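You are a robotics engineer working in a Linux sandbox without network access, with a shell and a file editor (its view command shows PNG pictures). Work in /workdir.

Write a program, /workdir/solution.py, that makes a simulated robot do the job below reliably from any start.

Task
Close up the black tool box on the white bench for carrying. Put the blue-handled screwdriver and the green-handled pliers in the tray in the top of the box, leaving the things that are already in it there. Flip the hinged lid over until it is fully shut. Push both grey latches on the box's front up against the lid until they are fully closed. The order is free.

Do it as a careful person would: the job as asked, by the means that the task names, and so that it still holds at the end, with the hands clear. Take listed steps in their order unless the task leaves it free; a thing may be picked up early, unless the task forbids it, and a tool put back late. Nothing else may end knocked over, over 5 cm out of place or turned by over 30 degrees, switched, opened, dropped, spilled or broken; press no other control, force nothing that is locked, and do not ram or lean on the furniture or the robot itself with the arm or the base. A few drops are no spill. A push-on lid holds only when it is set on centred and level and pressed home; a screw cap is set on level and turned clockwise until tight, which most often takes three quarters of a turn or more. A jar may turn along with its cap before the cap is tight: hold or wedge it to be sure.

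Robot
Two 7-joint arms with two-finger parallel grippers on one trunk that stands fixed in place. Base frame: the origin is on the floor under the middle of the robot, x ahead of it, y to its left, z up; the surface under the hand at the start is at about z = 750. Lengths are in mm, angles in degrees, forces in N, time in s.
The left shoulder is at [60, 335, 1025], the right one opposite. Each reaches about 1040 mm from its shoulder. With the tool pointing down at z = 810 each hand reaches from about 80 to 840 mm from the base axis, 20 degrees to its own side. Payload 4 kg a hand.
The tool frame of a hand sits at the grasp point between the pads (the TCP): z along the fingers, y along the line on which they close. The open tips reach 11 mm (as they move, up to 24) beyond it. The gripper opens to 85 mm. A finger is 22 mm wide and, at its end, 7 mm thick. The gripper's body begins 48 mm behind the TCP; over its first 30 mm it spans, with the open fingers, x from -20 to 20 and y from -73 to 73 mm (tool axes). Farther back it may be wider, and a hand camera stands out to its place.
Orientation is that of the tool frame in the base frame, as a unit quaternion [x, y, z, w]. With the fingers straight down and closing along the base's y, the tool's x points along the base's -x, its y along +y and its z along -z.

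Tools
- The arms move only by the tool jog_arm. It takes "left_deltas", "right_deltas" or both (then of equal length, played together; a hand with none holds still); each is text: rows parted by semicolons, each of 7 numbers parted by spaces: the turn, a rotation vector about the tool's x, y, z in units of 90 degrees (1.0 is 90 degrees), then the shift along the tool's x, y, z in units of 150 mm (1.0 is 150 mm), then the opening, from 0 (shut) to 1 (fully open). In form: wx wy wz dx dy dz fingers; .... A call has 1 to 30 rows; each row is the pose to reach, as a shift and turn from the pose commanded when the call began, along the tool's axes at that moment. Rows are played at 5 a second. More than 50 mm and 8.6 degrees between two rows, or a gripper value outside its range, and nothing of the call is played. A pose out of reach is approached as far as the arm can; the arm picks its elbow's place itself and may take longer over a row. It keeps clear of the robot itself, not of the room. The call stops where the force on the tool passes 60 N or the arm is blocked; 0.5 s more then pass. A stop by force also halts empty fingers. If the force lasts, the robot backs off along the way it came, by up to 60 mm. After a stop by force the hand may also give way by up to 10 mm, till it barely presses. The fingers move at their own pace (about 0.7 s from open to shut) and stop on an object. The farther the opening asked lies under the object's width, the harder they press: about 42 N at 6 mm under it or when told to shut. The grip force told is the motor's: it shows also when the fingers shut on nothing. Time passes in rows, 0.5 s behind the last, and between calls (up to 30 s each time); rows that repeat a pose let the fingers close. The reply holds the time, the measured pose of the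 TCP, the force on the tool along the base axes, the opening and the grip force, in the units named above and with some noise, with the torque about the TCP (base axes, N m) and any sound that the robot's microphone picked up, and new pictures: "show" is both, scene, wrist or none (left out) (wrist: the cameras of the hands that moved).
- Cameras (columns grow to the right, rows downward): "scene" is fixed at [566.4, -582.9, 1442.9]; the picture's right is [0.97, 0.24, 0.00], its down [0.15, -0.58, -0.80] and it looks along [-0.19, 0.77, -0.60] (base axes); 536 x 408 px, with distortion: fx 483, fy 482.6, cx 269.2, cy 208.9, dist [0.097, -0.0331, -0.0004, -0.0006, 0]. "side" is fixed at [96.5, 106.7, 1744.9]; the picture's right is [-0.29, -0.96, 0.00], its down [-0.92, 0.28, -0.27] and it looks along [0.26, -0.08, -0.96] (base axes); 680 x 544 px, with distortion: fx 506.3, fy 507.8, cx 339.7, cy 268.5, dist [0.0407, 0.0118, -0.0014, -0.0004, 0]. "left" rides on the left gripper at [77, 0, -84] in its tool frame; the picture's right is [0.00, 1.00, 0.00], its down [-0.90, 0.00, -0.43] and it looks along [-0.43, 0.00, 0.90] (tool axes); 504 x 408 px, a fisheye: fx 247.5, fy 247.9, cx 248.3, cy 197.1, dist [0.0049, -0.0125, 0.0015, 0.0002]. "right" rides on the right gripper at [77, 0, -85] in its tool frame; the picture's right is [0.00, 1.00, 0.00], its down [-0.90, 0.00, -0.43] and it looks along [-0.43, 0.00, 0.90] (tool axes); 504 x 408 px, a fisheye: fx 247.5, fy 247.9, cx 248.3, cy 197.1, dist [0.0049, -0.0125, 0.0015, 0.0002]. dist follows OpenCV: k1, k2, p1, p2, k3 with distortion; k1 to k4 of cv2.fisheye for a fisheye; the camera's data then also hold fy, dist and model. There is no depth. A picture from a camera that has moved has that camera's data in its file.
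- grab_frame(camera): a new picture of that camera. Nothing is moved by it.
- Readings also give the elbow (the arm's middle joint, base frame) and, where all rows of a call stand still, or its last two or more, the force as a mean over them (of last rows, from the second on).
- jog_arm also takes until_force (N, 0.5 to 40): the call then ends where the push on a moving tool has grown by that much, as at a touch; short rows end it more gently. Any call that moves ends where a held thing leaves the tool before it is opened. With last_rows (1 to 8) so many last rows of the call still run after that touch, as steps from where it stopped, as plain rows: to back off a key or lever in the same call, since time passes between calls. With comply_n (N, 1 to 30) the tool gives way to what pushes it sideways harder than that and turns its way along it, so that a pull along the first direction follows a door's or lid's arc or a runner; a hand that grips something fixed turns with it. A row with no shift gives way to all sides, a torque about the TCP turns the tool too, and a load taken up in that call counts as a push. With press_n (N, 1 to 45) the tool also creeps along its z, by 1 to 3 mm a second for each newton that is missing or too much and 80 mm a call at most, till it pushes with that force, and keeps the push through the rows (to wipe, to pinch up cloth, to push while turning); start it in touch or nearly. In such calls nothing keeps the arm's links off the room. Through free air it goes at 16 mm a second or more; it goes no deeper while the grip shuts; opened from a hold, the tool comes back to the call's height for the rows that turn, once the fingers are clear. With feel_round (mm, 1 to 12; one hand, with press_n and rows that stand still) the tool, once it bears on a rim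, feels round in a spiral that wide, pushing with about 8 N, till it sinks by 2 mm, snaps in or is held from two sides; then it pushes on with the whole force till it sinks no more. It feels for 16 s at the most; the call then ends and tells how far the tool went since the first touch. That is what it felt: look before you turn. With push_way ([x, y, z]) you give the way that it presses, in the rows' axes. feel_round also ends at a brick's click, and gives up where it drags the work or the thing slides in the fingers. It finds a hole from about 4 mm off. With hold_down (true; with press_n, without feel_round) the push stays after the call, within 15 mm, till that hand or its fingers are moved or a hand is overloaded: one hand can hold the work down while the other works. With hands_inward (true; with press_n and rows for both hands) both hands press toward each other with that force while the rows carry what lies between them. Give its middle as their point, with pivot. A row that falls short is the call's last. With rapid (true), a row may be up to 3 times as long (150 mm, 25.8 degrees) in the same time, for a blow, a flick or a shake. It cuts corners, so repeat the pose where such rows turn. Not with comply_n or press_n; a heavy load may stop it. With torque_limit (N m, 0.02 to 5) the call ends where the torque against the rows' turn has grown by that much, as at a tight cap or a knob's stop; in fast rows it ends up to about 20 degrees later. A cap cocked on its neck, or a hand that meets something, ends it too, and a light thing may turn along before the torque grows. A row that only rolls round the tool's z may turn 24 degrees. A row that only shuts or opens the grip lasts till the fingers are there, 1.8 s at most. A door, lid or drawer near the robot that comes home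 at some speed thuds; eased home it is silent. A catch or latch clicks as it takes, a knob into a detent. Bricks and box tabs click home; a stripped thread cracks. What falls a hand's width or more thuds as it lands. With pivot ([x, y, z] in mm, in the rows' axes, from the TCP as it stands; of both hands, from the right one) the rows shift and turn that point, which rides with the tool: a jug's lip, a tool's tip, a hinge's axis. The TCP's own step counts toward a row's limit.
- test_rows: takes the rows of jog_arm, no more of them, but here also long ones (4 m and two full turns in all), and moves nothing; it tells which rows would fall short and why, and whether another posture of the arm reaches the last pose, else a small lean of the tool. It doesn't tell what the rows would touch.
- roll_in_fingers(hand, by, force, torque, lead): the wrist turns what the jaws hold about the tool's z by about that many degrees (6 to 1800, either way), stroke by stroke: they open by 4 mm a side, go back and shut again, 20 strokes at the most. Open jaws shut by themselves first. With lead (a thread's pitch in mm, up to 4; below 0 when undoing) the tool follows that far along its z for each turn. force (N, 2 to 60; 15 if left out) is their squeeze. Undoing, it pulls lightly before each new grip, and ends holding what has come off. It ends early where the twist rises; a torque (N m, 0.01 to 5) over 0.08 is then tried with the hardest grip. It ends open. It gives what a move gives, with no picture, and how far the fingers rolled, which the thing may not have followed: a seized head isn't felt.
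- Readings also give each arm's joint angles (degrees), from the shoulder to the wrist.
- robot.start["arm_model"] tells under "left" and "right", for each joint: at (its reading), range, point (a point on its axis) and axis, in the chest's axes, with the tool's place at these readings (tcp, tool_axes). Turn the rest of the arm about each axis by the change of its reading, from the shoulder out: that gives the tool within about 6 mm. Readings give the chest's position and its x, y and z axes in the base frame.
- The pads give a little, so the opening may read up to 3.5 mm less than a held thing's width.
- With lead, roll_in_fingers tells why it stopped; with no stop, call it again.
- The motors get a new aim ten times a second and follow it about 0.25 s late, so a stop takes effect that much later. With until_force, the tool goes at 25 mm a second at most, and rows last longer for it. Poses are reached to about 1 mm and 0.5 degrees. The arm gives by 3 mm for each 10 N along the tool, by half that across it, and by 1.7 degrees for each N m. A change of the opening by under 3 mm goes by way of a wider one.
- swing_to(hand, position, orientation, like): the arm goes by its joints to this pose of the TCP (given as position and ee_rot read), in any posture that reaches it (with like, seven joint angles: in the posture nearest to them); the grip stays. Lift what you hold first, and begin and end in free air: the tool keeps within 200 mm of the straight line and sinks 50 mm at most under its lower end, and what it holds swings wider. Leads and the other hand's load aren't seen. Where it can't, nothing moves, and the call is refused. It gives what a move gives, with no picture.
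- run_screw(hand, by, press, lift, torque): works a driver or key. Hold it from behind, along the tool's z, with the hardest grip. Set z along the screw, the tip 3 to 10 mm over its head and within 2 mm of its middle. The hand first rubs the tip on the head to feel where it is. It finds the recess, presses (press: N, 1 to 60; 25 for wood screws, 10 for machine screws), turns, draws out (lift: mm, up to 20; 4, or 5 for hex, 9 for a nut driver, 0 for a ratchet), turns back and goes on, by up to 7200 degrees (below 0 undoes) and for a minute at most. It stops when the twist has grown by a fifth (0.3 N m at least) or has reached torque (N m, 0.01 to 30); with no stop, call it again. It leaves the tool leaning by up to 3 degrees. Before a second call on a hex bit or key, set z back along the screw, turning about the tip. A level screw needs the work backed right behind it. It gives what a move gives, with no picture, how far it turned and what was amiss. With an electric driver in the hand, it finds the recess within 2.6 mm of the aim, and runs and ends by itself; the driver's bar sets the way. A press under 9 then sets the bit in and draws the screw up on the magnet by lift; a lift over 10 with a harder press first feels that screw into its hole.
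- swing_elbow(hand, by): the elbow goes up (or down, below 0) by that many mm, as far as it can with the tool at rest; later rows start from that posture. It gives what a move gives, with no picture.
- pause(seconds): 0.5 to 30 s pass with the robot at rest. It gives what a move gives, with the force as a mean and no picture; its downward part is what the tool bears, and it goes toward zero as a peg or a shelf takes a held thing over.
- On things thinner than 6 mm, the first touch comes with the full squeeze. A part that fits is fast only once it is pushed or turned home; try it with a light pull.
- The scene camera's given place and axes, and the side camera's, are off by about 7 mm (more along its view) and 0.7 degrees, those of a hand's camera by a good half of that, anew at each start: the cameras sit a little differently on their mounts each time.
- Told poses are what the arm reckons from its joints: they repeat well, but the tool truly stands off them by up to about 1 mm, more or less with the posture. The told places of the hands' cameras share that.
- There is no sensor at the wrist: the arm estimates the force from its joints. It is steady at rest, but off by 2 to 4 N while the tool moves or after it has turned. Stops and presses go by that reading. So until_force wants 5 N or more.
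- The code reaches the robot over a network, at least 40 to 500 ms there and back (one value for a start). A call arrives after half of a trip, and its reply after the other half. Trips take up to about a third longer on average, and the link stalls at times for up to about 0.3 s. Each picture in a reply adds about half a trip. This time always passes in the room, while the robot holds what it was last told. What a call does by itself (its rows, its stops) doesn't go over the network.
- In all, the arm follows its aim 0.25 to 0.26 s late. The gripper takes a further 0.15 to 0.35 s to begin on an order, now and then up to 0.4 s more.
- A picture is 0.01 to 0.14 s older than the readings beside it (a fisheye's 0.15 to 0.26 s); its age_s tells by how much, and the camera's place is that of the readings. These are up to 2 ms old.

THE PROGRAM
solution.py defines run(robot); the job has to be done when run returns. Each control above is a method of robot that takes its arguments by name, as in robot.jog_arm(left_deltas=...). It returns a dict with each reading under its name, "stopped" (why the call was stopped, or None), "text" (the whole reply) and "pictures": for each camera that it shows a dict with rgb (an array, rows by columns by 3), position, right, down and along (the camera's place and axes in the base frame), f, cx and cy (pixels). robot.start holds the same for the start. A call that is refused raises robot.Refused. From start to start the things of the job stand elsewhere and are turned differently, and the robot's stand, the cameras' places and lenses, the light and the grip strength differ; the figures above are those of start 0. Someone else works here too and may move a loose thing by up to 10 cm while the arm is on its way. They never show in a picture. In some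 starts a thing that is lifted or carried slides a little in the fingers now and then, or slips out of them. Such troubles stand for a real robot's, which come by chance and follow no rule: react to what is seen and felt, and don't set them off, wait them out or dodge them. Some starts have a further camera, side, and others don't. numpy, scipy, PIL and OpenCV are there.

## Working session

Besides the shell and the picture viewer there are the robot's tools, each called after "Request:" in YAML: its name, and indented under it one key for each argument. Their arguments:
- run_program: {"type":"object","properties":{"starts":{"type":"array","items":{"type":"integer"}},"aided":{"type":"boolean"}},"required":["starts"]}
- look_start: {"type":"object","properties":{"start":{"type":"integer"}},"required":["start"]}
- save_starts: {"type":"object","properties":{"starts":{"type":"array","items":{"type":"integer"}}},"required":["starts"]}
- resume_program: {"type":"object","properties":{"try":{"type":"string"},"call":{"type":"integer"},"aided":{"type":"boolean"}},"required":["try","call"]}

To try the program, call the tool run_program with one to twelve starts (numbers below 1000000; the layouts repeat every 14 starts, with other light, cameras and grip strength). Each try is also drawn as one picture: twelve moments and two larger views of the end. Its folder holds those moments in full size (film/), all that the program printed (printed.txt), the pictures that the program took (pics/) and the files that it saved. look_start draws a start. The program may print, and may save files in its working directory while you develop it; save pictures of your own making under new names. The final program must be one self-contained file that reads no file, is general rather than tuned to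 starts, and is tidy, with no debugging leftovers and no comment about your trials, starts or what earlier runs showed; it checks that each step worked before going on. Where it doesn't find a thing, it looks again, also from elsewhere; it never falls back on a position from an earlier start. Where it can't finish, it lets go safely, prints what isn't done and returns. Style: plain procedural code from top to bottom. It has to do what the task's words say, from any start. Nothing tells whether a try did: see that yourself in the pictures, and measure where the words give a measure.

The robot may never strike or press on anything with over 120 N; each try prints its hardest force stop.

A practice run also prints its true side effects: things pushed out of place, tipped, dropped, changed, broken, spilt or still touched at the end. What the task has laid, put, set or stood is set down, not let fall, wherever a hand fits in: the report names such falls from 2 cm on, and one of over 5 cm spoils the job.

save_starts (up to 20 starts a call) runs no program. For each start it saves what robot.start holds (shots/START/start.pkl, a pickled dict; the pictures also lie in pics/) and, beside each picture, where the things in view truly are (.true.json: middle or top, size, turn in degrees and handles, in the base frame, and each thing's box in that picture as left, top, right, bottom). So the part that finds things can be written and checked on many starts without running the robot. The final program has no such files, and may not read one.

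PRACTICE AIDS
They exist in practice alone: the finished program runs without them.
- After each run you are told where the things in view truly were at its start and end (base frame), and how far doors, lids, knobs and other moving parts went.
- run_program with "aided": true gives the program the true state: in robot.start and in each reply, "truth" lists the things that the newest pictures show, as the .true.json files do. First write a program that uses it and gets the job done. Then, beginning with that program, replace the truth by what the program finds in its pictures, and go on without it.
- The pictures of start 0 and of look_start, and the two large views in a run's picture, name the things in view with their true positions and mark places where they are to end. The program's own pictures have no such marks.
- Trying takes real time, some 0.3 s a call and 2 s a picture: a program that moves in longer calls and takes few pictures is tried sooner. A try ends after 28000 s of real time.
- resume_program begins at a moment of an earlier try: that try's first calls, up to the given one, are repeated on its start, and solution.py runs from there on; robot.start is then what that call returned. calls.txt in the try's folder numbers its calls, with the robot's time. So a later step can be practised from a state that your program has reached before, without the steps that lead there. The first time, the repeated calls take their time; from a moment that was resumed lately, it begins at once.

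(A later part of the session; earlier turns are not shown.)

```bash
cd /workdir && ls . dev && cat mk.sh && cat dev/a_head.py dev/b_geom.py dev/c_arm.py
```

```text
.:
common.py
dev
log.txt
mk.sh
pics
runs
shots
sol.py
solution.py
start0

dev:
a_head.py
b_geom.py
c_arm.py
d_see.py
debug.py
e_plan.py
ed.py
f_steps.py
lib0.py
off1.py
off2.py
off3.py
off4.py
off5.py
off6.py
t1.py
t2.py
#!/bin/bash
cd /workdir/dev
if [ "$1" = final ]; then cat a_head.py b_geom.py c_arm.py d_see.py e_plan.py f_steps.py | grep -v '#DEBUG' > ../solution.py
else cat a_head.py b_geom.py c_arm.py d_see.py e_plan.py f_steps.py $1 debug.py > ../solution.py; fi
cat a_head.py b_geom.py c_arm.py d_see.py e_plan.py f_steps.py > ../sol.py
"""Put the screwdriver and the pliers in the tool box's tray, shut the lid and close both latches.

Lengths are in mm, angles in degrees. The box frame has its origin on the floor under the middle of
the box, x from the latches toward the hinge and z up. A pose is a pair: place, rotation matrix.
"""
import itertools

import cv2
import numpy as np
from scipy.ndimage import map_coordinates
from scipy.optimize import least_squares, minimize
from scipy.spatial.distance import cdist
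from scipy.spatial.transform import Rotation

X, Y, Z = np.eye(3)
DOWN = np.diag([-1.0, 1.0, -1.0])
SIDE = {"left": 1, "right": -1}
OTHER = {"left": "right", "right": "left"}
WIDE_OPEN = 85.0

BENCH_Z = 750.0
TRAY_Z = BENCH_Z + 86
RIM_Z = BENCH_Z + 130
BOX_HALF = (112.0, 240.0)
LID_HALF = (117.0, 242.0)
TRAY_HALF = (98.0, 218.0)
HINGE = np.array([117.0, 0.0, RIM_Z + 2])
LID_THICK, LID_OPEN = 24.0, 119.0
LATCH_PIVOTS = [np.array([-117.0, y, BENCH_Z + 101]) for y in (-150.0, 150.0)]
LATCH_LENGTH, LATCH_HALF, LATCH_OPEN = 60.0, 20.0, 75.4

CARRY_Z = RIM_Z + 30
TRAVEL_Z = RIM_Z + 130
HOVER = 110.0
MARGIN = 6.0
FINGER_LIFT = 1.5
NEAREST_X = 275.0
BENCH_VIEWS = [("right", [(-230, 130, 430, 0), (-230, -130, 430, 0)]),
               ("left", [(-200, 0, 330, 0), (-200, 300, 430, 0)]),
               ("right", [(-200, -300, 430, 0)])]

CAMERA_AT = np.array([77.0, 0.0, -84.5])
GRID = 2.0
PAD_FLANK = (44.2, 49.7), (-26.0, 9.0)


def beads(*corners):
    """Balls (x, y, z, radius) strung densely along straight lines."""
    return np.vstack([np.linspace(a, b, int(np.linalg.norm(np.subtract(a, b)) / (0.7 * min(a[3], b[3]))) + 2)
                      for a, b in zip(corners, corners[1:])])


def both_sides(balls):
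    return np.vstack([balls, balls * [1, -1, 1, 1]])


# Behind the fingers: palm, wrist, the block on one side, and the two cameras on the other.
HAND_BODY = np.vstack([beads((0, -20, -72, 22), (0, 20, -72, 22)),
                       beads((0, 0, -108, 40), (0, 0, -150, 42), (0, 0, -310, 48)),
                       both_sides(beads((-48, 12, -95, 11), (-48, 12, -116, 11))),
                       beads((50, 0, -118, 10), (84, 0, -100, 20)),
                       beads((62, -32, -155, 18), (62, 32, -155, 18))])

# A tool's frame lies under its middle on what it rests on, x toward its tip.
# A grip is its place along the tool, the width there and its cost; from DRAG_COST on it is only fit to drag.
DRAG_COST = 100
TOOLS = {
    "pliers": {
        "height": 7.0,
        "handle": both_sides(beads((-77, 20.5, 7, 5.5), (-43, 23.5, 7, 5.5), (8, 8, 7, 5.5))),
        "steel": both_sides(beads((14, 7, 7, 5), (32, 8, 7, 5), (78, 0, 7, 3))),
        "grips": [(22, 26, 0), (-48, 57, 45), (55, 16, 100)],
    },
    "screwdriver": {
        "height": 12.5,
        "handle": beads((-71, 0, 12.5, 7), (-65, 0, 12.5, 12.5), (-26, 0, 12.5, 12.5), (-9, 0, 12.5, 9)),
        "steel": beads((0, 0, 12.5, 3), (74, 0, 12.5, 3.5)),
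        "grips": [(-38, 25, 0), (-28, 25, 12), (-52, 25, 20), (-10, 19, 100), (20, 6, 110), (50, 6, 120)],
    },
}


# ---------------------------------------------------------------- geometry

def turn(axis, degrees):
    return cv2.Rodrigues(np.radians(degrees) * np.asarray(axis, float))[0]


def turn_between(first, second):
    """The rotation vector, in degrees and in the first's axes, that leads to the second."""
    return Rotation.from_matrix(first.T @ second).as_rotvec(degrees=True)


def flat_pose(x, y, yaw, z=0.0):
    return np.array([x, y, z], float), turn(Z, yaw)


def to_base(frame, points):
    return np.asarray(points, float) @ frame[1].T + frame[0]


def to_frame(frame, points):
    return (np.asarray(points, float) - frame[0]) @ frame[1]


def compose(frame, pose):
    return to_base(frame, pose[0]), frame[1] @ pose[1]


def relative(frame, pose):
    return to_frame(frame, pose[0]), frame[1].T @ pose[1]


def shifted(pose, shift):
    return pose[0] + shift, pose[1]


def at_height(pose, z):
    return shifted(pose, (z - pose[0][2]) * Z)


def backed(pose, distance):
    return shifted(pose, -distance * pose[1][:, 2])


def fill_in(poses, step, swing):
    """The way through the poses, without the first, in steps of at most step mm and swing degrees."""
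    way = []
    for (p0, r0), (p1, r1) in zip(poses, poses[1:]):
        spin = turn_between(r0, r1)
        count = int(max(np.linalg.norm(p1 - p0) / step, np.linalg.norm(spin) / swing)) + 1
        way += [(p0 + (p1 - p0) * i / count, r0 @ turn(spin, i / count)) for i in range(1, count + 1)]
    return way


# ---------------------------------------------------------------- arm postures

def arm_shape(job, hand, joints):
    """The tool's pose, and each joint's point and axis, at these joint angles."""
    start = job["robot"].start
    model = start["arm_model"][hand]
    link = np.array(start["chest position"]), np.array(start["chest axes"]).T
    points, axes = [], []
    for point, axis, angle, at in zip(model["point"], model["axis"], joints, model["at"]):
        points.append(to_base(link, point))
        axes.append(link[1] @ axis)
        spin = turn(axis, angle - at)
        link = compose(link, (point - spin @ point, spin))
    return compose(link, (model["tcp"], np.array(model["tool_axes"]).T)), np.array(points), np.array(axes)


def solve_joints(job, hand, joints, pose):
    """The joint angles next to the given ones that reach the pose, or None."""
    joints = np.array(joints, float)
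    for _ in range(30):
        (place, rot), points, axes = arm_shape(job, hand, joints)
        miss = np.r_[(pose[0] - place) / 300, cv2.Rodrigues(pose[1] @ rot.T)[0].ravel()]
        if np.linalg.norm(miss) < 0.003:
            return joints
        jacobian = np.hstack([np.cross(axes, place - points) / 300, axes]).T
        change = np.degrees(jacobian.T @ np.linalg.solve(jacobian @ jacobian.T + 0.002 * np.eye(6), miss))
        joints += change * min(1.0, 30 / np.abs(change).max())
    return None


def posture_room(job, hand, joints):
    """How far a posture keeps from joint ends, a stretched elbow, the bench and the trunk (about degrees)."""
    low, high = np.array(job["robot"].start["arm_model"][hand]["range"]).T
    _, points, _ = arm_shape(job, hand, joints)
    forearm = np.linspace(points[3], points[5], 6)
    return min((joints - low).min(), (high - joints).min(), joints[3] - 15,
               (points[3, 2] - BENCH_Z - 300) / 5, (np.hypot(*forearm[:, :2].T).min() - 100) / 3)


def best_posture(job, hand, poses):
    """The posture at the first pose that leaves most room on the way through all, and that room."""
    side = SIDE[hand]
    way = fill_in(poses, 80, 25)
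    wrist = backed(poses[0], 310)[0] - [60, 335 * side, 0]
    bearing = -side * np.degrees(np.arctan2(wrist[1], wrist[0]))
    best = None, -np.inf
    for swivel in (0, -25, 25, -50, 50):
        seed = np.array([bearing + swivel, 25, swivel, 90, 0, 65, 0], float)
        roll = arm_shape(job, hand, seed)[0][1].T @ poses[0][1]
        seed[6] = side * np.degrees(np.arctan2(roll[1, 0] - roll[0, 1], roll[0, 0] + roll[1, 1]))
        first = solve_joints(job, hand, seed, poses[0])
        if first is None:
            continue
        joints = first = (first + 180) % 360 - 180
        room = posture_room(job, hand, first)
        for pose in way:
            joints = solve_joints(job, hand, joints, pose) if room > max(best[1], 0) else None
            if joints is None:
                room = -np.inf
                break
            room = min(room, posture_room(job, hand, joints))
        if room > best[1]:
            best = first, room
        if room > 20:
            break
    return best


# ---------------------------------------------------------------- moving

def hand_pose(job, hand):
    reply = job["reply"]
    return np.array(reply[hand + "_position"], float), Rotation.from_quat(reply[hand + "_ee_rot"]).as_matrix()


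def move(job, hand, poses, step=30.0, swing=7.0, rest=0, **options):
    """Take the hand through the poses along straight lines. True if it got to the last."""
    way = fill_in([hand_pose(job, hand)] + list(poses), step, swing)
    way += way[-1:] * rest
    for first in range(0, len(way), 30):
        here = hand_pose(job, hand)
        rows = [[*turn_between(here[1], rot) / 90, *to_frame(here, place) / 150, job["opening"][hand] / WIDE_OPEN]
                for place, rot in way[first:first + 30]]
        text = "; ".join(" ".join(f"{value:.5f}" for value in row) for row in rows)
        try:
            job["reply"] = job["robot"].jog_arm(**{hand + "_deltas": text}, **options)
        except job["robot"].Refused:
            return False
        if job["reply"]["stopped"]:
            return False
    return np.linalg.norm(hand_pose(job, hand)[0] - way[-1][0]) < 8


def set_fingers(job, hand, opening):
    """Open or shut the fingers where the hand is; gives the opening that they come to."""
    job["opening"][hand] = opening
    row = f"0 0 0 0 0 0 {opening / WIDE_OPEN:.4f}"
    job["reply"] = job["robot"].jog_arm(**{hand + "_deltas": "; ".join([row] * 3)})
    return job["reply"][hand + "_opening"]


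def swing_to(job, hand, pose, joints=None):
    """Go through free air to a pose, in the given posture or else a roomy one."""
    if joints is None:
        joints = best_posture(job, hand, [pose])[0]
    if joints is None:
        return False
    try:
        job["reply"] = job["robot"].swing_to(hand=hand, position=pose[0].tolist(), like=joints.tolist(),
                                             orientation=Rotation.from_matrix(pose[1]).as_quat().tolist())
    except job["robot"].Refused:
        return False
    return not job["reply"]["stopped"]


def park(job, hand):
    """Put the hand high at its own side, its camera facing the box."""
    pose = np.array([390.0, 420.0 * SIDE[hand], 1180.0]), turn(Z, 60 * SIDE[hand]) @ DOWN
    if np.linalg.norm(hand_pose(job, hand)[0] - pose[0]) > 20:
        swing_to(job, hand, pose)


def travel(job, hand, pose, joints=None):
    """Bring a hand to a high pose over the work, with the other one out of the way."""
    park(job, OTHER[hand])
    return swing_to(job, hand, pose, joints)
```

```bash
cd /workdir && cat dev/d_see.py
```

```text
# ---------------------------------------------------------------- pictures

def make_view(job, hand, picture):
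    """A hand camera's picture as layers of brightness and handle tints, with the camera's pose."""
    red, green, blue = cv2.split(cv2.GaussianBlur(picture["rgb"].astype(np.float32), (0, 0), 0.7))
    axes = np.column_stack([picture[axis] for axis in ("right", "down", "along")])
    return {"lens": picture, "eye": (picture["position"] + axes @ job["mount"][hand], axes),
            "light": np.log((red + green + blue) / 3 + 30),
            "pliers": (green - red) / (green + red + 30),
            "screwdriver": (blue - green) / (blue + green + 30)}


def take_view(job, hand):
    """A new view from a hand at rest, with its own fingers blanked out."""
    job["reply"] = job["robot"].pause(seconds=0.5)
    view = make_view(job, hand, job["robot"].grab_frame(camera=hand)["pictures"][hand])
    fingers = carried(hand_pose(job, hand), finger_balls(job["reply"][hand + "_opening"]))
    radii = 2 + view["lens"]["f"] * fingers[:, 3] / np.linalg.norm(fingers[:, :3] - view["eye"][0], axis=1)
    for (column, row), radius in zip(project(view, fingers[:, :3]), radii):
        for layer in ("light", *TOOLS):
            cv2.circle(view[layer], (round(column), round(row)), round(radius), np.nan, -1)
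    return view


def project(view, points):
    """Columns and rows at which the points show."""
    lens = view["lens"]
    x, y, z = np.moveaxis(to_frame(view["eye"], points), -1, 0)
    k = lens.get("dist", np.zeros(5))
    off_axis = np.hypot(x, y) + 1e-9
    angle = np.minimum(np.arctan2(off_axis, z), 1.5)
    if lens.get("model") == "fisheye":
        radius = angle * np.polyval([k[3], k[2], k[1], k[0], 1], angle ** 2)
    else:
        radius = np.tan(angle) * np.polyval([k[4], k[1], k[0], 1], np.tan(angle) ** 2)
    return np.stack([lens["cx"] + lens["f"] * radius * x / off_axis,
                     lens["cy"] + lens.get("fy", lens["f"]) * radius * y / off_axis], -1)


def sample(view, layer, points):
    """A layer's values where the points show; NaN outside the picture."""
    pixels = project(view, points)
    values = map_coordinates(view[layer], [pixels[..., 1], pixels[..., 0]], order=1, cval=np.nan)
    lens = view["lens"]
    return np.where(np.linalg.norm(pixels - [lens["cx"], lens["cy"]], axis=-1) < lens["f"], values, np.nan)


def level_grid(xs, ys, z):
    return np.stack([*np.meshgrid(xs, ys, indexing="ij"), np.full((len(xs), len(ys)), z)], -1)


def look_from(job, hand, spots):
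    """Views from camera spots, each given as x, y, height over the bench and heading in the box frame."""
    views = []
    for x, y, height, heading in spots:
        rot = turn(Z, heading * SIDE[hand]) @ DOWN
        pose = compose(job["box"], (np.array([x, y, BENCH_Z + height]) - rot @ CAMERA_AT, rot))
        if travel(job, hand, pose):
            views.append(take_view(job, hand))
    return views


def fit_mount(view, pose):
    """How far a hand's camera sits from its told place, judged by the light flanks of its open pads."""
    (inner, outer), (rear, tip) = PAD_FLANK
    edges = ([((11, inner, z), Y) for z in np.linspace(rear + 2, tip - 4, 10)]
             + [((11, outer, z), -Y) for z in np.linspace(rear + 2, tip - 14, 6)]
             + [((11, y, rear), Z) for y in np.linspace(inner + 1.5, outer - 1, 6)])
    points, lighter = (np.vstack([part, part * [1, -1, 1]]) for part in np.moveaxis(np.array(edges), 1, 0))
    shift = np.zeros(3)
    for step, gap in ((1.4, 1.5), (0.2, 1.0)):
        shifts = shift + step * np.array(list(itertools.product(range(-12, 13), repeat=3)))
        light, dark = (sample(view, "light", to_base(pose, points + way * lighter - shifts[:, None]))
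                       for way in (gap, -gap))
        scores = np.tanh(2 * (light - dark)).mean(1)
        shift = shifts[scores.argmax()]
    return view["eye"][1].T @ pose[1] @ shift


# ---------------------------------------------------------------- finding the box

def box_outline(shut):
    """Points on the front and end edges of the rim, or of the shut lid, and their outward directions."""
    (depth, width), z = (LID_HALF, HINGE[2] + LID_THICK) if shut else (BOX_HALF, RIM_Z - 3)
    front = [(-depth, y, z) for y in np.r_[-205:-189:15, -90:91:15, 190:206:15]]
    ends = [(x, side * width, z) for side in (-1, 1) for x in range(-75, 76, 15)]
    return np.array(front + ends), np.array([-X] * len(front) + [Y * np.sign(y) for _, y, _ in ends])


def search_box(views, shut):
    """The rough pose at which the box's outline is dark within and bright without, or None."""
    places = level_grid(np.arange(400, 780, 10), np.arange(-300, 300, 10), 0).reshape(-1, 1, 3)
    points, outward = box_outline(shut)
    best, best_score = None, 0.15
    for yaw in range(-27, 28, 3):
        rot = turn(Z, yaw)
        outer, inner = (places + (points + gap * outward)[::2] @ rot.T for gap in (8, -12))
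        steps = np.hstack([sample(view, "light", outer) - sample(view, "light", inner) for view in views])
        scores = np.nan_to_num(np.tanh(steps)).mean(1)
        if scores.max() > best_score:
            best, best_score = (places[scores.argmax(), 0], rot), scores.max()
    return best


def outline_gaps(view, box, shut, reach):
    """The outline's points that show clearly against the bench, their directions, and how far out they show."""
    points, outward = box_outline(shut)
    offsets = np.arange(-reach - 2, reach + 2.1, 0.5)
    light = np.exp(sample(view, "light", to_base(box, points[:, None] + offsets[:, None] * outward[:, None])))
    rise = np.nan_to_num((light[:, 8:] - light[:, :-8]) / light.max(1, keepdims=True))
    weight = np.maximum(rise - 0.8 * rise.max(1, keepdims=True), 1e-9)
    against_bench = ((to_frame(box, view["eye"][0]) - points) * outward).sum(1) < 15
    clear = against_bench & (rise.max(1) > 0.12)
    return points[clear], outward[clear], (weight @ offsets[4:-4] / weight.sum(1))[clear]


def fit_box(views, box, shut):
    """Refine a rough pose of the box. None if its outline isn't there."""
    for reach in (18, 9, 5):
        points, outward, gaps = map(np.concatenate, zip(*(outline_gaps(view, box, shut, reach) for view in views)))
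        if min(np.abs(outward[:, :2]).sum(0)) < 6:
            return None
        effect = np.column_stack([outward[:, :2], np.radians(np.cross(points, outward)[:, 2])])
        fit = least_squares(lambda change: effect @ change - gaps, np.zeros(3), loss="soft_l1")
        box = compose(box, flat_pose(*fit.x))
    return box if (np.abs(fit.fun) < 3).sum() >= 16 else None


# ---------------------------------------------------------------- finding the tools

def handle_depth(kind, x, y):
    """How far points of a tool's own plane lie inside its coloured handle."""
    parts = TOOLS[kind]["handle"]
    return (parts[:, 3] - np.hypot(x[..., None] - parts[:, 0], y[..., None] - parts[:, 1])).max(-1)


def handle_template(kind, x, y):
    """Weights that give the mean of the handle less the mean of its surroundings."""
    depth = handle_depth(kind, x, y)
    inside = np.clip(depth / 2 + 0.5, 0, 1)
    around = (depth > -12) * (1 - inside)
    return inside / inside.sum() - around / around.sum()


def hidden(job, view, points):
    """Which points of the bench the box or a latch hides in a view (box frame)."""
    eye = to_frame(job["box"], view["eye"][0])
    rim, latch = (points + (eye - points) * (z - points[..., 2:]) / (eye[2] - points[..., 2:])
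                  for z in (RIM_Z, LATCH_PIVOTS[0][2] + 8))
    by_box = (np.abs(rim[..., :2]) < BOX_HALF).all(-1) | (np.abs(points[..., :2]) + 15 < BOX_HALF).all(-1)
    by_latch = ((np.abs(np.abs(latch[..., 1]) - LATCH_PIVOTS[1][1]) < LATCH_HALF + 3)
                & (np.abs(latch[..., 0] - LATCH_PIVOTS[1][0]) < LATCH_LENGTH + 4))
    return (by_box | by_latch) & (points[..., 2] < TRAY_Z)


def merged(job, views, layer, points):
    """A layer's mean over the views that show the points (box frame); NaN where none does."""
    values = np.array([np.where(hidden(job, view, points), np.nan, sample(view, layer, to_base(job["box"], points)))
                       for view in views])
    count = np.isfinite(values).sum(0)
    return np.where(count > 0, np.nansum(values, 0) / np.maximum(count, 1), np.nan)


def shaft_darkness(job, views, lie):
    """How much darker the screwdriver's shaft would be than both its sides."""
    strip = level_grid(np.arange(6, 72, 3), [-8, 0, 8], TOOLS["screwdriver"]["height"])
    left, middle, right = merged(job, views, "light", to_base(lie, strip)).T
    return np.nan_to_num(np.clip(np.minimum(left, right) - middle, -0.2, 1)).mean()


def match_tool(job, views, kind, xs, ys, floor):
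    """The tool's best fitting pose on a level patch (box frame) and its likeness, from 0 to 1."""
    tint = merged(job, views, kind, level_grid(xs, ys, floor + TOOLS[kind]["height"]))
    if np.isnan(tint).all():
        return None, 0.0
    seen = np.isfinite(tint).astype(np.float32)
    tint = np.nan_to_num(np.clip(tint - np.clip(np.nanmedian(tint), -0.04, 0.02), 0, 0.12), nan=0.035)
    patch = level_grid(np.arange(-62, 63, GRID), np.arange(-62, 63, GRID), 0)
    middle = TOOLS[kind]["handle"][:, 0].mean()
    peaks = []
    for yaw in range(0, 360, 10):
        x, y, _ = np.moveaxis(patch @ turn(Z, yaw), -1, 0)
        weights = handle_template(kind, x + middle, y)
        scores = cv2.filter2D(tint, -1, weights, borderType=cv2.BORDER_CONSTANT)
        row, column = np.unravel_index(scores.argmax(), scores.shape)
        peaks.append((scores.max(), xs[row], ys[column], yaw))
    weights = handle_template(kind, patch[..., 0] + middle, patch[..., 1])
    patch, weights = patch[weights != 0], weights[weights != 0]

    def lie_of(guess):
        return compose(flat_pose(*guess, floor), flat_pose(-middle, 0, 0))

    def under(guess, layer):
        x, y, _ = to_base(flat_pose(*guess), patch).T
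        return map_coordinates(layer, [(x - xs[0]) / GRID, (y - ys[0]) / GRID], order=1)

    def misfit(guess):
        shaft = shaft_darkness(job, views, lie_of(guess)) if kind == "screwdriver" else 0
        return -weights @ under(guess, tint) - 0.05 * shaft

    guesses = [np.array(max(peaks)[1:], float) + [0, 0, flip] for flip in (0, 180)]
    simplex = np.vstack([np.zeros(3), np.diag([3.0, 3.0, 6.0])])
    best = min((minimize(misfit, guess, method="Nelder-Mead",
                         options={"initial_simplex": guess + simplex, "xatol": 0.2}) for guess in guesses),
               key=lambda fit: fit.fun).x
    shown = under(best, seen) > 0.99
    weights, tints = weights[shown], under(best, tint)[shown]
    if weights[weights > 0].sum() < 0.4:
        return None, 0.0
    return lie_of(best), np.cov(weights, tints)[0, 1] / weights.std() / np.hypot(tints.std(), 0.01)


def find_tool(job, views, kind):
    """Where the tool lies, on the bench or in the tray (box frame), or None."""
    bench = np.arange(-480, 120, GRID), np.arange(-500, 500, GRID), BENCH_Z
    tray = np.arange(-100, 101, GRID), np.arange(-220, 221, GRID), TRAY_Z
    lie, likeness = max((match_tool(job, views, kind, *patch) for patch in (bench, tray)), key=lambda fit: fit[1])
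    return lie if likeness > 0.55 else None


def tray_clutter(job, view, lies):
    """Balls on the outlines of whatever lies in the tray, the two tools aside."""
    points = level_grid(np.arange(-84, 89, GRID), np.arange(-200, 201, GRID), TRAY_Z + 8)
    busy = np.zeros(points.shape[:2], bool)
    for layer, least in (("light", 0.07), ("screwdriver", 0.04)):
        picture = cv2.GaussianBlur(sample(view, layer, to_base(job["box"], points)), (0, 0), 1)
        busy |= np.hypot(*np.gradient(picture)) > least
    spots = points[6:-6:2, 6:-6:2][busy[6:-6:2, 6:-6:2]]
    balls = np.column_stack([spots, np.ones(len(spots))])
    for kind, lie in lies.items():
        if lie is not None and len(balls):
            balls = balls[ball_gaps(balls, tool_balls(kind, lie)) > 12]
    return balls
```

```bash
cd /workdir && cat dev/e_plan.py dev/f_steps.py dev/debug.py
```

```text
# ---------------------------------------------------------------- planning a carry (box frame)

def carried(pose, balls):
    return np.column_stack([to_base(pose, balls[:, :3]), balls[:, 3]])


def tool_balls(kind, lie):
    return carried(lie, np.vstack([TOOLS[kind]["handle"], TOOLS[kind]["steel"]]))


def tip_reach(opening):
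    """How far the finger tips stand beyond the TCP; they swing on links as they close."""
    return np.sqrt(57.5 ** 2 - (opening / 2 - 5.7) ** 2) - 33


def finger_balls(opening):
    half, tip = opening / 2, tip_reach(opening)
    knuckle = 56 + 7 * opening / WIDE_OPEN, -66 - 23 * opening / WIDE_OPEN
    parts = [beads((x, half + 3.7, tip - 3.7, 3.7), (x, half + 3.7, tip - 35, 3.7)) for x in (-7.3, 0, 7.3)]
    parts += [beads((0, half + 7, tip - 15, 7), (0, half + 7, tip - 37, 7))]
    parts += [beads((x, half + 9, tip - 44, 8), (x, half + 24, tip - 51, 8), (x, *knuckle, 8)) for x in (-7, 7)]
    parts += [beads((x, half + 7, tip - 46, 7), (x, 13, -77, 7)) for x in (-13, 0, 13)]
    return both_sides(np.vstack(parts))


def ball_gaps(balls, others):
    return (cdist(balls[:, :3], others[:, :3]) - others[:, 3]).min(1, initial=np.inf) - balls[:, 3]


def block_gaps(points, low, high):
    beyond = np.maximum(low - points, points - np.array(high))
    return np.linalg.norm(np.maximum(beyond, 0), axis=1) + np.minimum(beyond.max(1), 0)


def clearance(job, balls, clutter):
    """The least gap between balls and the box's walls, the tray's walls, the latches, the open lid or clutter."""
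    points = balls[:, :3]
    section = np.column_stack([block_gaps(points[:, :2], -np.array(BOX_HALF), BOX_HALF), points[:, 2]])
    gaps = [block_gaps(section, (-12, TRAY_Z), (0, RIM_Z)), block_gaps(section, (-25, 0), (-4, TRAY_Z + 26)),
            block_gaps(to_frame((HINGE, turn(Y, LID_OPEN)), points),
                       (-2 * LID_HALF[0], -LID_HALF[1], 0), (0, LID_HALF[1], LID_THICK))]
    gaps += [block_gaps(to_frame((pivot, turn(Y, -angle)), points), (-9, -LATCH_HALF, 0), (9, LATCH_HALF, LATCH_LENGTH))
             for pivot, angle in zip(LATCH_PIVOTS, job["latches"])]
    return min((np.min(gaps, 0) - balls[:, 3]).min(), ball_gaps(balls, clutter).min())


def is_clear(job, balls, poses, clutter, margin):
    return all(clearance(job, carried(pose, balls), clutter) >= margin for pose in poses[:1] + fill_in(poses, 15, 10))


def grip_choices(kind):
    """Ways to take hold of a lying tool, cheapest first: cost, hand's pose in the tool's frame, width, opening."""
    ways = [(cost + 0.6 * abs(lean) + (0 if abs(tilt) <= 12 else DRAG_COST) + 2.5 * abs(tilt) + 8 * (play < 20)
             + flip / 60, along, width, lean, tilt, flip, play)
            for (along, width, cost), lean, tilt, flip, play in itertools.product(
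                TOOLS[kind]["grips"], range(-45, 46, 15), range(-36, 37, 6), (0, 180), (26, 14))]
    for cost, along, width, lean, tilt, flip, play in sorted(ways):
        rot = turn(X, tilt) @ turn(Y, lean) @ turn(Z, flip) @ DOWN
        aim = np.array([along, 0, TOOLS[kind]["height"]]), rot
        fingers = carried(aim, np.vstack([finger_balls(width), finger_balls(width + play)]))
        rise = (FINGER_LIFT - (fingers[:, 2] - fingers[:, 3]).min()) / -rot[2, 2]
        pad_end = to_base(backed(aim, rise), [[x, 0, tip_reach(width)] for x in (-7, 7)])
        if pad_end[:, 2].min() < aim[0][2] - (3 if cost < DRAG_COST else 1):
            yield cost, backed(aim, rise), width, width + play


def tray_spots(job, kind, clutter):
    """Roomy places for the tool in the tray, lying lengthwise either way round, best first."""
    spots = []
    for yaw, half in itertools.product((90, -90), (-1, 1)):
        lies = [flat_pose(x, half * y, yaw, TRAY_Z) for x in range(-54, 55, 6) for y in range(0, 135, 6)]
        rooms = [min(clearance(job, tool_balls(kind, lie), clutter), 25) + abs(lie[0][1]) / 100 - abs(lie[0][0]) / 20
                 for lie in lies]
        spots.append((max(rooms), lies[np.argmax(rooms)]))
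    spots.sort(key=lambda spot: -spot[0])
    return [lie for room, lie in spots if room > spots[0][0] - 8]


def bench_shifts():
    """Level shifts away from the box's front or along it, shortest first."""
    return [np.zeros(3)] + [turn(Z, bearing) @ X * length for length in range(15, 140, 15)
                            for bearing in (180, 135, 225, 90, 270)]


def over_bench(job, lie):
    return compose(job["box"], lie)[0][0] > NEAREST_X


def ways_to_tray(job, lie, spots):
    """Ways for the tool itself: off the floor, out from under a latch if need be, over the rim and down."""
    for shift in bench_shifts()[:1 if lie[0][2] > BENCH_Z else None]:
        out = shifted(lie, shift + 12 * Z)
        if not shift.any() or over_bench(job, out):
            start = [lie, shifted(lie, 12 * Z), out, at_height(out, CARRY_Z)]
            yield start, [[at_height(spot, CARRY_Z), spot] for spot in spots]


def ways_to_open_bench(job, kind, lie, clutter):
    """Ways along the bench to where the hand can take the tool from straight above."""
    _, grip, _, opening = next(grip_choices(kind))
    hand = np.vstack([finger_balls(opening), HAND_BODY])
    for shift in bench_shifts()[1:]:
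        end = shifted(lie, shift)
        holds = [compose(end, (grip[0], turn(Z, flip) @ grip[1])) for flip in (0, 180)]
        if over_bench(job, end) and any(is_clear(job, hand, [hold, backed(hold, HOVER)], clutter, 15) for hold in holds):
            yield [lie, shifted(lie, 5 * Z), shifted(end, 5 * Z)], [[end]]


def plan_carry(job, kind, lie, clutter, skip):
    """A hand, grip and way that bring the tool into the tray, or else out to where it can be taken.

    The first skip grips that would do are passed over, so that a failed one isn't repeated.
    """
    spots = tray_spots(job, kind, clutter)
    tool = tool_balls(kind, flat_pose(0, 0, 0))
    tool_margin = min(MARGIN, clearance(job, carried(lie, tool), clutter) - 1)
    plans = []
    for cost, grip, width, opening in grip_choices(kind):
        hold = compose(lie, grip)
        approach = [at_height(backed(hold, HOVER), TRAVEL_Z), backed(hold, HOVER), hold]
        if not is_clear(job, np.vstack([finger_balls(opening), HAND_BODY]), approach[::-1], clutter, MARGIN):
            continue
        holding = carried(grip, np.vstack([finger_balls(width), HAND_BODY]))
        ways = ways_to_tray(job, lie, spots) if cost < DRAG_COST else ways_to_open_bench(job, kind, lie, clutter)
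        start, ends = next(((start, ends) for start, ends in ways if is_clear(job, tool, start, clutter, tool_margin)
                            and is_clear(job, holding, start, clutter, MARGIN - 1)), (None, []))
        options = []
        for end in (end for end in ends if is_clear(job, holding, start[-1:] + end, clutter, 2)):
            last = compose(end[-1], grip)
            poses = approach + [compose(step, grip) for step in start[2:] + end] + [backed(last, HOVER)]
            for hand in SIDE:
                joints, room = best_posture(job, hand, [compose(job["box"], pose) for pose in poses])
                options.append((room, {"kind": kind, "hand": hand, "joints": joints, "grip": grip, "width": width,
                                       "opening": opening, "way": start + end}))
        room, plan = max(options, key=lambda option: option[0], default=(0, None))
        if room > 8:
            plans.append(plan)
        if len(plans) > skip:
            break
    return plans[-1] if plans else None


# ---------------------------------------------------------------- stowing the tools

def locate_box(job, shut):
    """Look down on the box and note its pose. Gives that view, or None if the box isn't found."""
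    for hand in ("right", "right", "left", "left"):
        views = look_from(job, hand, [(-105, 0, 390, 0)])
        before = job["box"]
        rough = search_box(views, shut) if views else None
        box = rough and fit_box(views, rough, shut)
        job["box"] = box or before
        if box and np.linalg.norm(box[0] - before[0]) < 25:
            return views[0]
    return None


def survey(job):
    """Where the tools lie (None if one isn't seen) and what else is in the tray; None without the box."""
    top = locate_box(job, shut=False)
    if top is None:
        return None
    views = [top]
    lies = dict.fromkeys(TOOLS)
    for hand, spots in BENCH_VIEWS:
        views += look_from(job, hand, spots)
        lies = {kind: lies[kind] or find_tool(job, views, kind) for kind in TOOLS}
        if all(lies.values()):
            break
    return lies, tray_clutter(job, top, lies)


def withdraw(job, hand):
    """Back the hand out along its fingers, then up to where it may swing."""
    out = backed(hand_pose(job, hand), HOVER)
    move(job, hand, [out, at_height(out, max(out[0][2], TRAVEL_Z))], step=20)


def reach_for(job, plan):
    """Bring the open fingers round the tool, looking again on the way. Gives its lie, or None if it has moved."""
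    hand, kind, lie = plan["hand"], plan["kind"], plan["way"][0]
    hold = compose(job["box"], compose(lie, plan["grip"]))
    if not travel(job, hand, at_height(backed(hold, HOVER), TRAVEL_Z), plan["joints"]):
        return None
    job["opening"][hand] = plan["opening"]
    for distance in (HOVER, 45):
        if not move(job, hand, [backed(hold, distance)], step=20):
            return None
        around = [lie[0][axis] + np.arange(-130, 131, GRID) for axis in (0, 1)]
        seen, likeness = match_tool(job, [take_view(job, hand)], kind, *around, lie[0][2])
        print('   close look', kind, distance, seen and relative(lie, seen)[0].round(1), seen and turn_between(lie[1], seen[1]).round(1), likeness)  #DEBUG
        if likeness < 0.5 or np.linalg.norm(seen[0] - lie[0]) > 14 or abs(turn_between(lie[1], seen[1])[2]) > 10:
            return None
        lie = seen
        hold = compose(job["box"], compose(lie, plan["grip"]))
    move(job, hand, [backed(hold, 30)], step=10)
    move(job, hand, [hold], step=3, until_force=10)
    return lie if np.linalg.norm(hand_pose(job, hand)[0] - hold[0]) < 5 else None


def holds(job, plan):
    return max(plan["width"] - 9, 1.5) < job["reply"][plan["hand"] + "_opening"] < plan["width"] + 7


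def carry(job, plan):
    """Take the tool along the planned way. True if it was still in the fingers when set down."""
    hand, set_down = plan["hand"], False
    lie = reach_for(job, plan)
    if lie:
        set_fingers(job, hand, 0)
        way = [compose(job["box"], compose(step, plan["grip"])) for step in plan["way"]]
        lifted = shifted(hand_pose(job, hand), way[1][0] - way[0][0])
        if holds(job, plan) and move(job, hand, [lifted], step=4) and holds(job, plan):
            move(job, hand, way[2:-1] + [shifted(way[-1], min(way[-2][0][2] - way[-1][0][2], 25) * Z)], step=15, swing=5)
        if holds(job, plan):
            set_down = lower(job, plan)
        set_fingers(job, hand, min(plan["opening"], plan["width"] + 14))
    withdraw(job, hand)
    return set_down


def lower(job, plan):
    """Lower the held tool until it, or the fingers, come to rest on what is under it."""
    hand = plan["hand"]
    here = hand_pose(job, hand)
    over_box = (np.abs(to_frame(job["box"], here[0])[:2]) < BOX_HALF).all()
    move(job, hand, [at_height(here, (TRAY_Z if over_box else BENCH_Z) + plan["grip"][0][2])], step=2, until_force=12)
    return holds(job, plan)


def in_tray(kind, lie):
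    return lie is not None and lie[0][2] == TRAY_Z and (np.abs(tool_balls(kind, lie)[:, :2]) < TRAY_HALF).all()


def stow_tools(job):
    """Put both tools in the tray. Gives the names of those that aren't in it."""
    unsettled = dict.fromkeys(TOOLS, False)
    misses = dict.fromkeys(TOOLS, 0)
    missing = list(TOOLS)
    for rounds_left in range(14, -1, -1):
        found = survey(job)
        if found is None:
            break
        lies, things = found
        print('survey', job['box'][0].round(1), turn_between(np.eye(3), job['box'][1])[2].round(1), {k: l and (compose(job['box'], l)[0].round(0).tolist(), turn_between(np.eye(3), compose(job['box'], l)[1])[2].round(0).item()) for k, l in lies.items()}, len(things))  #DEBUG
        missing = [kind for kind in TOOLS if not in_tray(kind, lies[kind])]
        plan = None
        for kind in sorted(TOOLS, key=misses.get):
            if plan is None and rounds_left and lies[kind] and (kind in missing or unsettled[kind]):
                others = [tool_balls(other, lie) for other, lie in lies.items() if lie and other != kind]
                plan = plan_carry(job, kind, lies[kind], np.vstack([things] + others), misses[kind] // 2)
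        if plan is None:
            break
        print('plan', plan['kind'], plan['hand'], plan['grip'][0].round(0), plan['grip'][1][:, 2].round(2), plan['opening'], [w[0].round(0).tolist() for w in plan['way']])  #DEBUG
        unsettled[plan["kind"]] = not carry(job, plan)
        misses[plan["kind"]] += unsettled[plan["kind"]]
    return missing


# ---------------------------------------------------------------- lid and latches

def lid_hold(job, angle):
    """The right hand's pose with its fingers astride the lid's end, the lid standing at this angle."""
    rot = turn(X, np.interp(angle, [0, LID_OPEN], [-5, 20])) @ np.column_stack([X, -Z, Y])
    return compose(job["box"], compose((HINGE, turn(Y, angle)), ([-195, -LID_HALF[1], LID_THICK / 2], rot)))


def flip_lid(job):
    """Take the lid's end loosely between the fingers, lead it over and down, and slip out from under it."""
    arc = [lid_hold(job, angle) for angle in np.linspace(LID_OPEN, 5.5, 25)]
    outside = backed(arc[0], 70)
    high = shifted(outside, [-150, -30, 60])
    joints, _ = best_posture(job, "right", [high, outside] + arc[::4])
    park(job, "right")
    job["opening"]["right"] = 70
    if travel(job, "right", high, joints) and move(job, "right", [outside]):
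        take_view(job, "right")  #DEBUG
        if move(job, "right", arc[:1], step=5, until_force=10):
            set_fingers(job, "right", 44)
            move(job, "right", arc[1:], step=12)
        move(job, "right", [backed(hand_pose(job, "right"), 70)], step=5)
    move(job, "right", [at_height(shifted(hand_pose(job, "right"), -40 * Y), high[0][2])])
    park(job, "right")


def lid_is_shut(job):
    """Press lightly on the front of the lid and feel whether it lies on the rim."""
    touch = compose(job["box"], (HINGE + [-200, 0, LID_THICK + tip_reach(0)], DOWN))
    job["opening"]["right"] = 0
    if not (travel(job, "right", shifted(touch, 120 * Z)) and move(job, "right", [shifted(touch, 40 * Z)], rest=3)):
        return False
    if move(job, "right", [shifted(touch, 10 * Z)], step=4, until_force=8):
        move(job, "right", [shifted(touch, -8 * Z)], step=1, until_force=8)
    gap = hand_pose(job, "right")[0][2] - touch[0][2]
    print('lid gap', gap)  #DEBUG
    withdraw(job, "right")
    return abs(gap) < 4


def latch_push(job, pivot, angle, lean):
    """The pose in which the flank of the shut fingers bears on the tab of a latch standing at this angle.

    The fingers ride up along the tab as the latch rises, so that their friction helps it along.
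    """
    tab = pivot + turn(Y, -angle) @ [-10, 0, LATCH_LENGTH]
    rot = turn(Y, -30) @ turn(X, lean) @ DOWN
    from_tip = np.interp(angle, [0, LATCH_OPEN], [10, 26])
    return compose(job["box"], (tab - rot @ [-11, 0, tip_reach(0) - from_tip], rot))


def push_latch(job, pivot, angle):
    """Lift a latch from below and push it on round until it clicks or the box resists."""
    options = []
    for hand, lean in itertools.product(SIDE, (0, -15, 15)):
        arc = [latch_push(job, pivot, step, lean) for step in np.linspace(max(angle + 5, 14), 12, 10)]
        before = shifted(arc[0], -25 * job["box"][1][:, 0])
        joints, room = best_posture(job, hand, [at_height(before, TRAVEL_Z + 30), before] + arc[::3])
        options.append((min(room, 15) - abs(lean) / 5, hand, joints, before, arc, latch_push(job, pivot, 0, lean)))
    _, hand, joints, before, arc, home = max(options, key=lambda option: option[0])
    job["opening"][hand] = 0
    if not travel(job, hand, at_height(before, TRAVEL_Z + 30), joints):
        return
    inward = job["box"][1][:, 0]
    if move(job, hand, [before], step=20) and move(job, hand, arc, step=5):
        for depth in (-3, 0, 3, 6, 9):
            went = move(job, hand, [shifted(home, depth * inward)], step=1, until_force=20)
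            if not went or "click" in job["reply"]["text"]:
                break
    clear = shifted(hand_pose(job, hand), -40 * inward)
    move(job, hand, [clear, at_height(clear, TRAVEL_Z + 30)], step=20)


def run(robot):
    job = {"robot": robot, "reply": robot.start, "opening": dict.fromkeys(SIDE, WIDE_OPEN),
           "mount": dict.fromkeys(SIDE, np.zeros(3)), "latches": [LATCH_OPEN, LATCH_OPEN]}
    pictures = robot.start["pictures"]
    job["mount"] = {hand: fit_mount(make_view(job, hand, pictures[hand]), hand_pose(job, hand)) for hand in SIDE}
    job["box"] = search_box([make_view(job, hand, pictures[hand]) for hand in SIDE], shut=False)
    print('missing', stow_tools(job))
    flip_lid(job)
    print(locate_box(job, True) is not None, job['box'][0], turn_between(np.eye(3), job['box'][1]))
    print(lid_is_shut(job))
    look_from(job, "right", [(-260, 0, 330, 0)])
    for pivot, angle in zip(LATCH_PIVOTS, job["latches"]):
        push_latch(job, pivot, angle)
    print(locate_box(job, True) is not None, job['box'][0], turn_between(np.eye(3), job['box'][1]))
    look_from(job, "right", [(-260, 0, 330, 0)])
    park(job, "right")


# ---- development only
import pickle as _pk, time as _time, sys as _sys
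class _Spy:
    def __init__(s, robot):
        s._r = robot; s.start = robot.start; s.Refused = robot.Refused; s.n = 0; s.last = robot.start; s.shots = []
    def __getattr__(s, name):
        f = getattr(s._r, name)
        def call(**kw):
            fr = _sys._getframe(1); who = []
            while fr and len(who) < 3:
                who.append(fr.f_code.co_name); fr = fr.f_back
            who = '<'.join(who[1:])
            s.n += 1
            try: r = f(**kw)
            except s.Refused as e:
                print(f'  #{s.n} {name} {who} REFUSED', e); raise
            if name == 'grab_frame':
                d = dict(s.last); d['pictures'] = r['pictures']; d['truth'] = r.get('truth'); d['who'] = who; d.pop('arm_model', None)
                _pk.dump(d, open(f'f{s.n:03d}.pkl', 'wb'))
                print(f'  #{s.n} grab {kw["camera"]} {who}')
                return r
            if 'time_s' not in r:
                print(f'  #{s.n} {name}', r['text']); return r
            s.last = r
            h = kw.get('hand') or ('left' if 'left_deltas' in kw else 'right')
            extra = [l for l in r['text'].split('\n') if not l.startswith(('left_', 'right_', 'chest', 'time_s')) and 'joints allow' not in l]
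            I = lambda v: '[' + ' '.join('%.0f' % a for a in v) + ']'
            print(f"  #{s.n} {name[:5]} {who} {h[0]} t{r['time_s']:.0f} p{r[h+'_position']} F{I(r[h+'_contact_force'])} o{r[h+'_opening']} q{I(r[h+'_joint angles'])}", ('like' + I(kw['like'])) if 'like' in kw and np.abs(np.array(kw['like'])-r[h+'_joint angles']).max()>5 else '', *extra)
            return r
        return call
import builtins
_log=open("log.txt","w")
def print(*a): builtins.print(*a,file=_log,flush=True)
_run = run
def run(robot):
    _run(_Spy(robot))
    print('cpu', _time.process_time())
```

```bash
cd /workdir && ./mk.sh && cat common.py dev/ed.py && ls runs
```

```text
import json,pickle,glob,numpy as np
def truth(s):
    d={}
    for f in sorted(glob.glob(f'/workdir/shots/{s}/pics/*.true.json')):
        for t in json.load(open(f))['things']:
            t=dict(t); t.pop('box',None); d[t['name']]=t
    return d
def start(s): return pickle.load(open(f'/workdir/shots/{s}/start.pkl','rb'))
import cv2
from PIL import Image
from scipy.spatial.transform import Rotation as Rot
def project(p,P):
    P=np.asarray(P,float); d=P-p['position']
    x,y,z=d@p['right'],d@p['down'],d@p['along']
    k=p.get('dist',np.zeros(5)); fy=p.get('fy',p['f'])
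    if p.get('model')=='fisheye':
        r=np.hypot(x,y)+1e-9; t=np.arctan2(r,z); t2=t*t
        s=t*(1+t2*(k[0]+t2*(k[1]+t2*(k[2]+t2*k[3]))))/r
        u,v=x*s,y*s
    else:
        a,b=x/z,y/z; r2=a*a+b*b; s=1+r2*(k[0]+r2*(k[1]+r2*k[4]))
        u=a*s+2*k[2]*a*b+k[3]*(r2+2*a*a); v=b*s+k[2]*(r2+2*b*b)+2*k[3]*a*b
    return np.stack([p['cx']+p['f']*u,p['cy']+fy*v],-1)
def plane(p,o,ex,ey,w,h,res):
    "picture resampled on a plane; o is the top left corner"
    i,j=np.meshgrid(np.arange(int(w/res))*res,np.arange(int(h/res))*res)
    P=np.array(o,float)+i[...,None]*np.array(ex,float)+j[...,None]*np.array(ey,float)
    uv=project(p,P).astype(np.float32)
    return cv2.remap(p['rgb'],uv[...,0],uv[...,1],cv2.INTER_CUBIC)
def gam(a,g=0.6): return (255*(a/255.)**g).astype(np.uint8)
def save(a,n): Image.fromarray(a).save('/workdir/pics/'+n+'.png')
def grid(im,res,step=20,x0=0,y0=0):
    im=im.copy(); o=im.copy()
    for i in range(0,int(im.shape[1]*res),step):
        cv2.line(o,(int(i/res),0),(int(i/res),9999),(0,255,255),1)
    for i in range(0,int(im.shape[0]*res),step):
        cv2.line(o,(0,int(i/res)),(9999,int(i/res)),(0,255,255),1)
    im=cv2.addWeighted(im,0.75,o,0.25,0)
    return im
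def frames(run):
    return {int(f[-7:-4]):pickle.load(open(f,'rb')) for f in sorted(glob.glob(f'/workdir/runs/{run}*/f[0-9]*.pkl'))}
def pic(d): return list(d['pictures'].values())[0]
def sheet(run,ns=None,cols=4,g=0.7,name='a',k=1):
    F=frames(run); ims=[]
    for n,d in F.items():
        c=list(d['pictures'])[0]
        if (ns and n in ns) or (not ns and c in('left','right')):
            im=cv2.resize(gam(pic(d)['rgb'],g),(int(504*k),int(408*k)),interpolation=cv2.INTER_AREA if k<1 else cv2.INTER_CUBIC).copy(); cv2.putText(im,f'{n} {c}',(5,20),0,0.7,(255,0,0),2); ims.append(im)
    tile(ims,cols,name)
def tile(ims,cols,name='a'):
    while len(ims)%cols: ims.append(ims[0]*0)
    save(np.vstack([np.hstack(ims[i:i+cols]) for i in range(0,len(ims),cols)]),name)
import re
def sub(f,a,b,n=1):
    p='/workdir/dev/'+f; s=open(p).read(); assert s.count(a)>=1,(f,a); assert n==0 or s.count(a)==n,(f,a,s.count(a)); open(p,'w').write(s.replace(a,b))
def func(f,name,new):
    p='/workdir/dev/'+f; s=open(p).read()
    m=re.search(r'^def '+name+r'\(.*?(\n\n\n|\Z)',s,re.S|re.M); assert m,name
    open(p,'w').write(s[:m.start()]+(new.strip('\n')+'\n\n\n' if new.strip() else '')+s[m.end():])
002_start0
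003_start10
005_start0
005_start10
005_start11
005_start13
005_start17
005_start18
005_start21
005_start32
```

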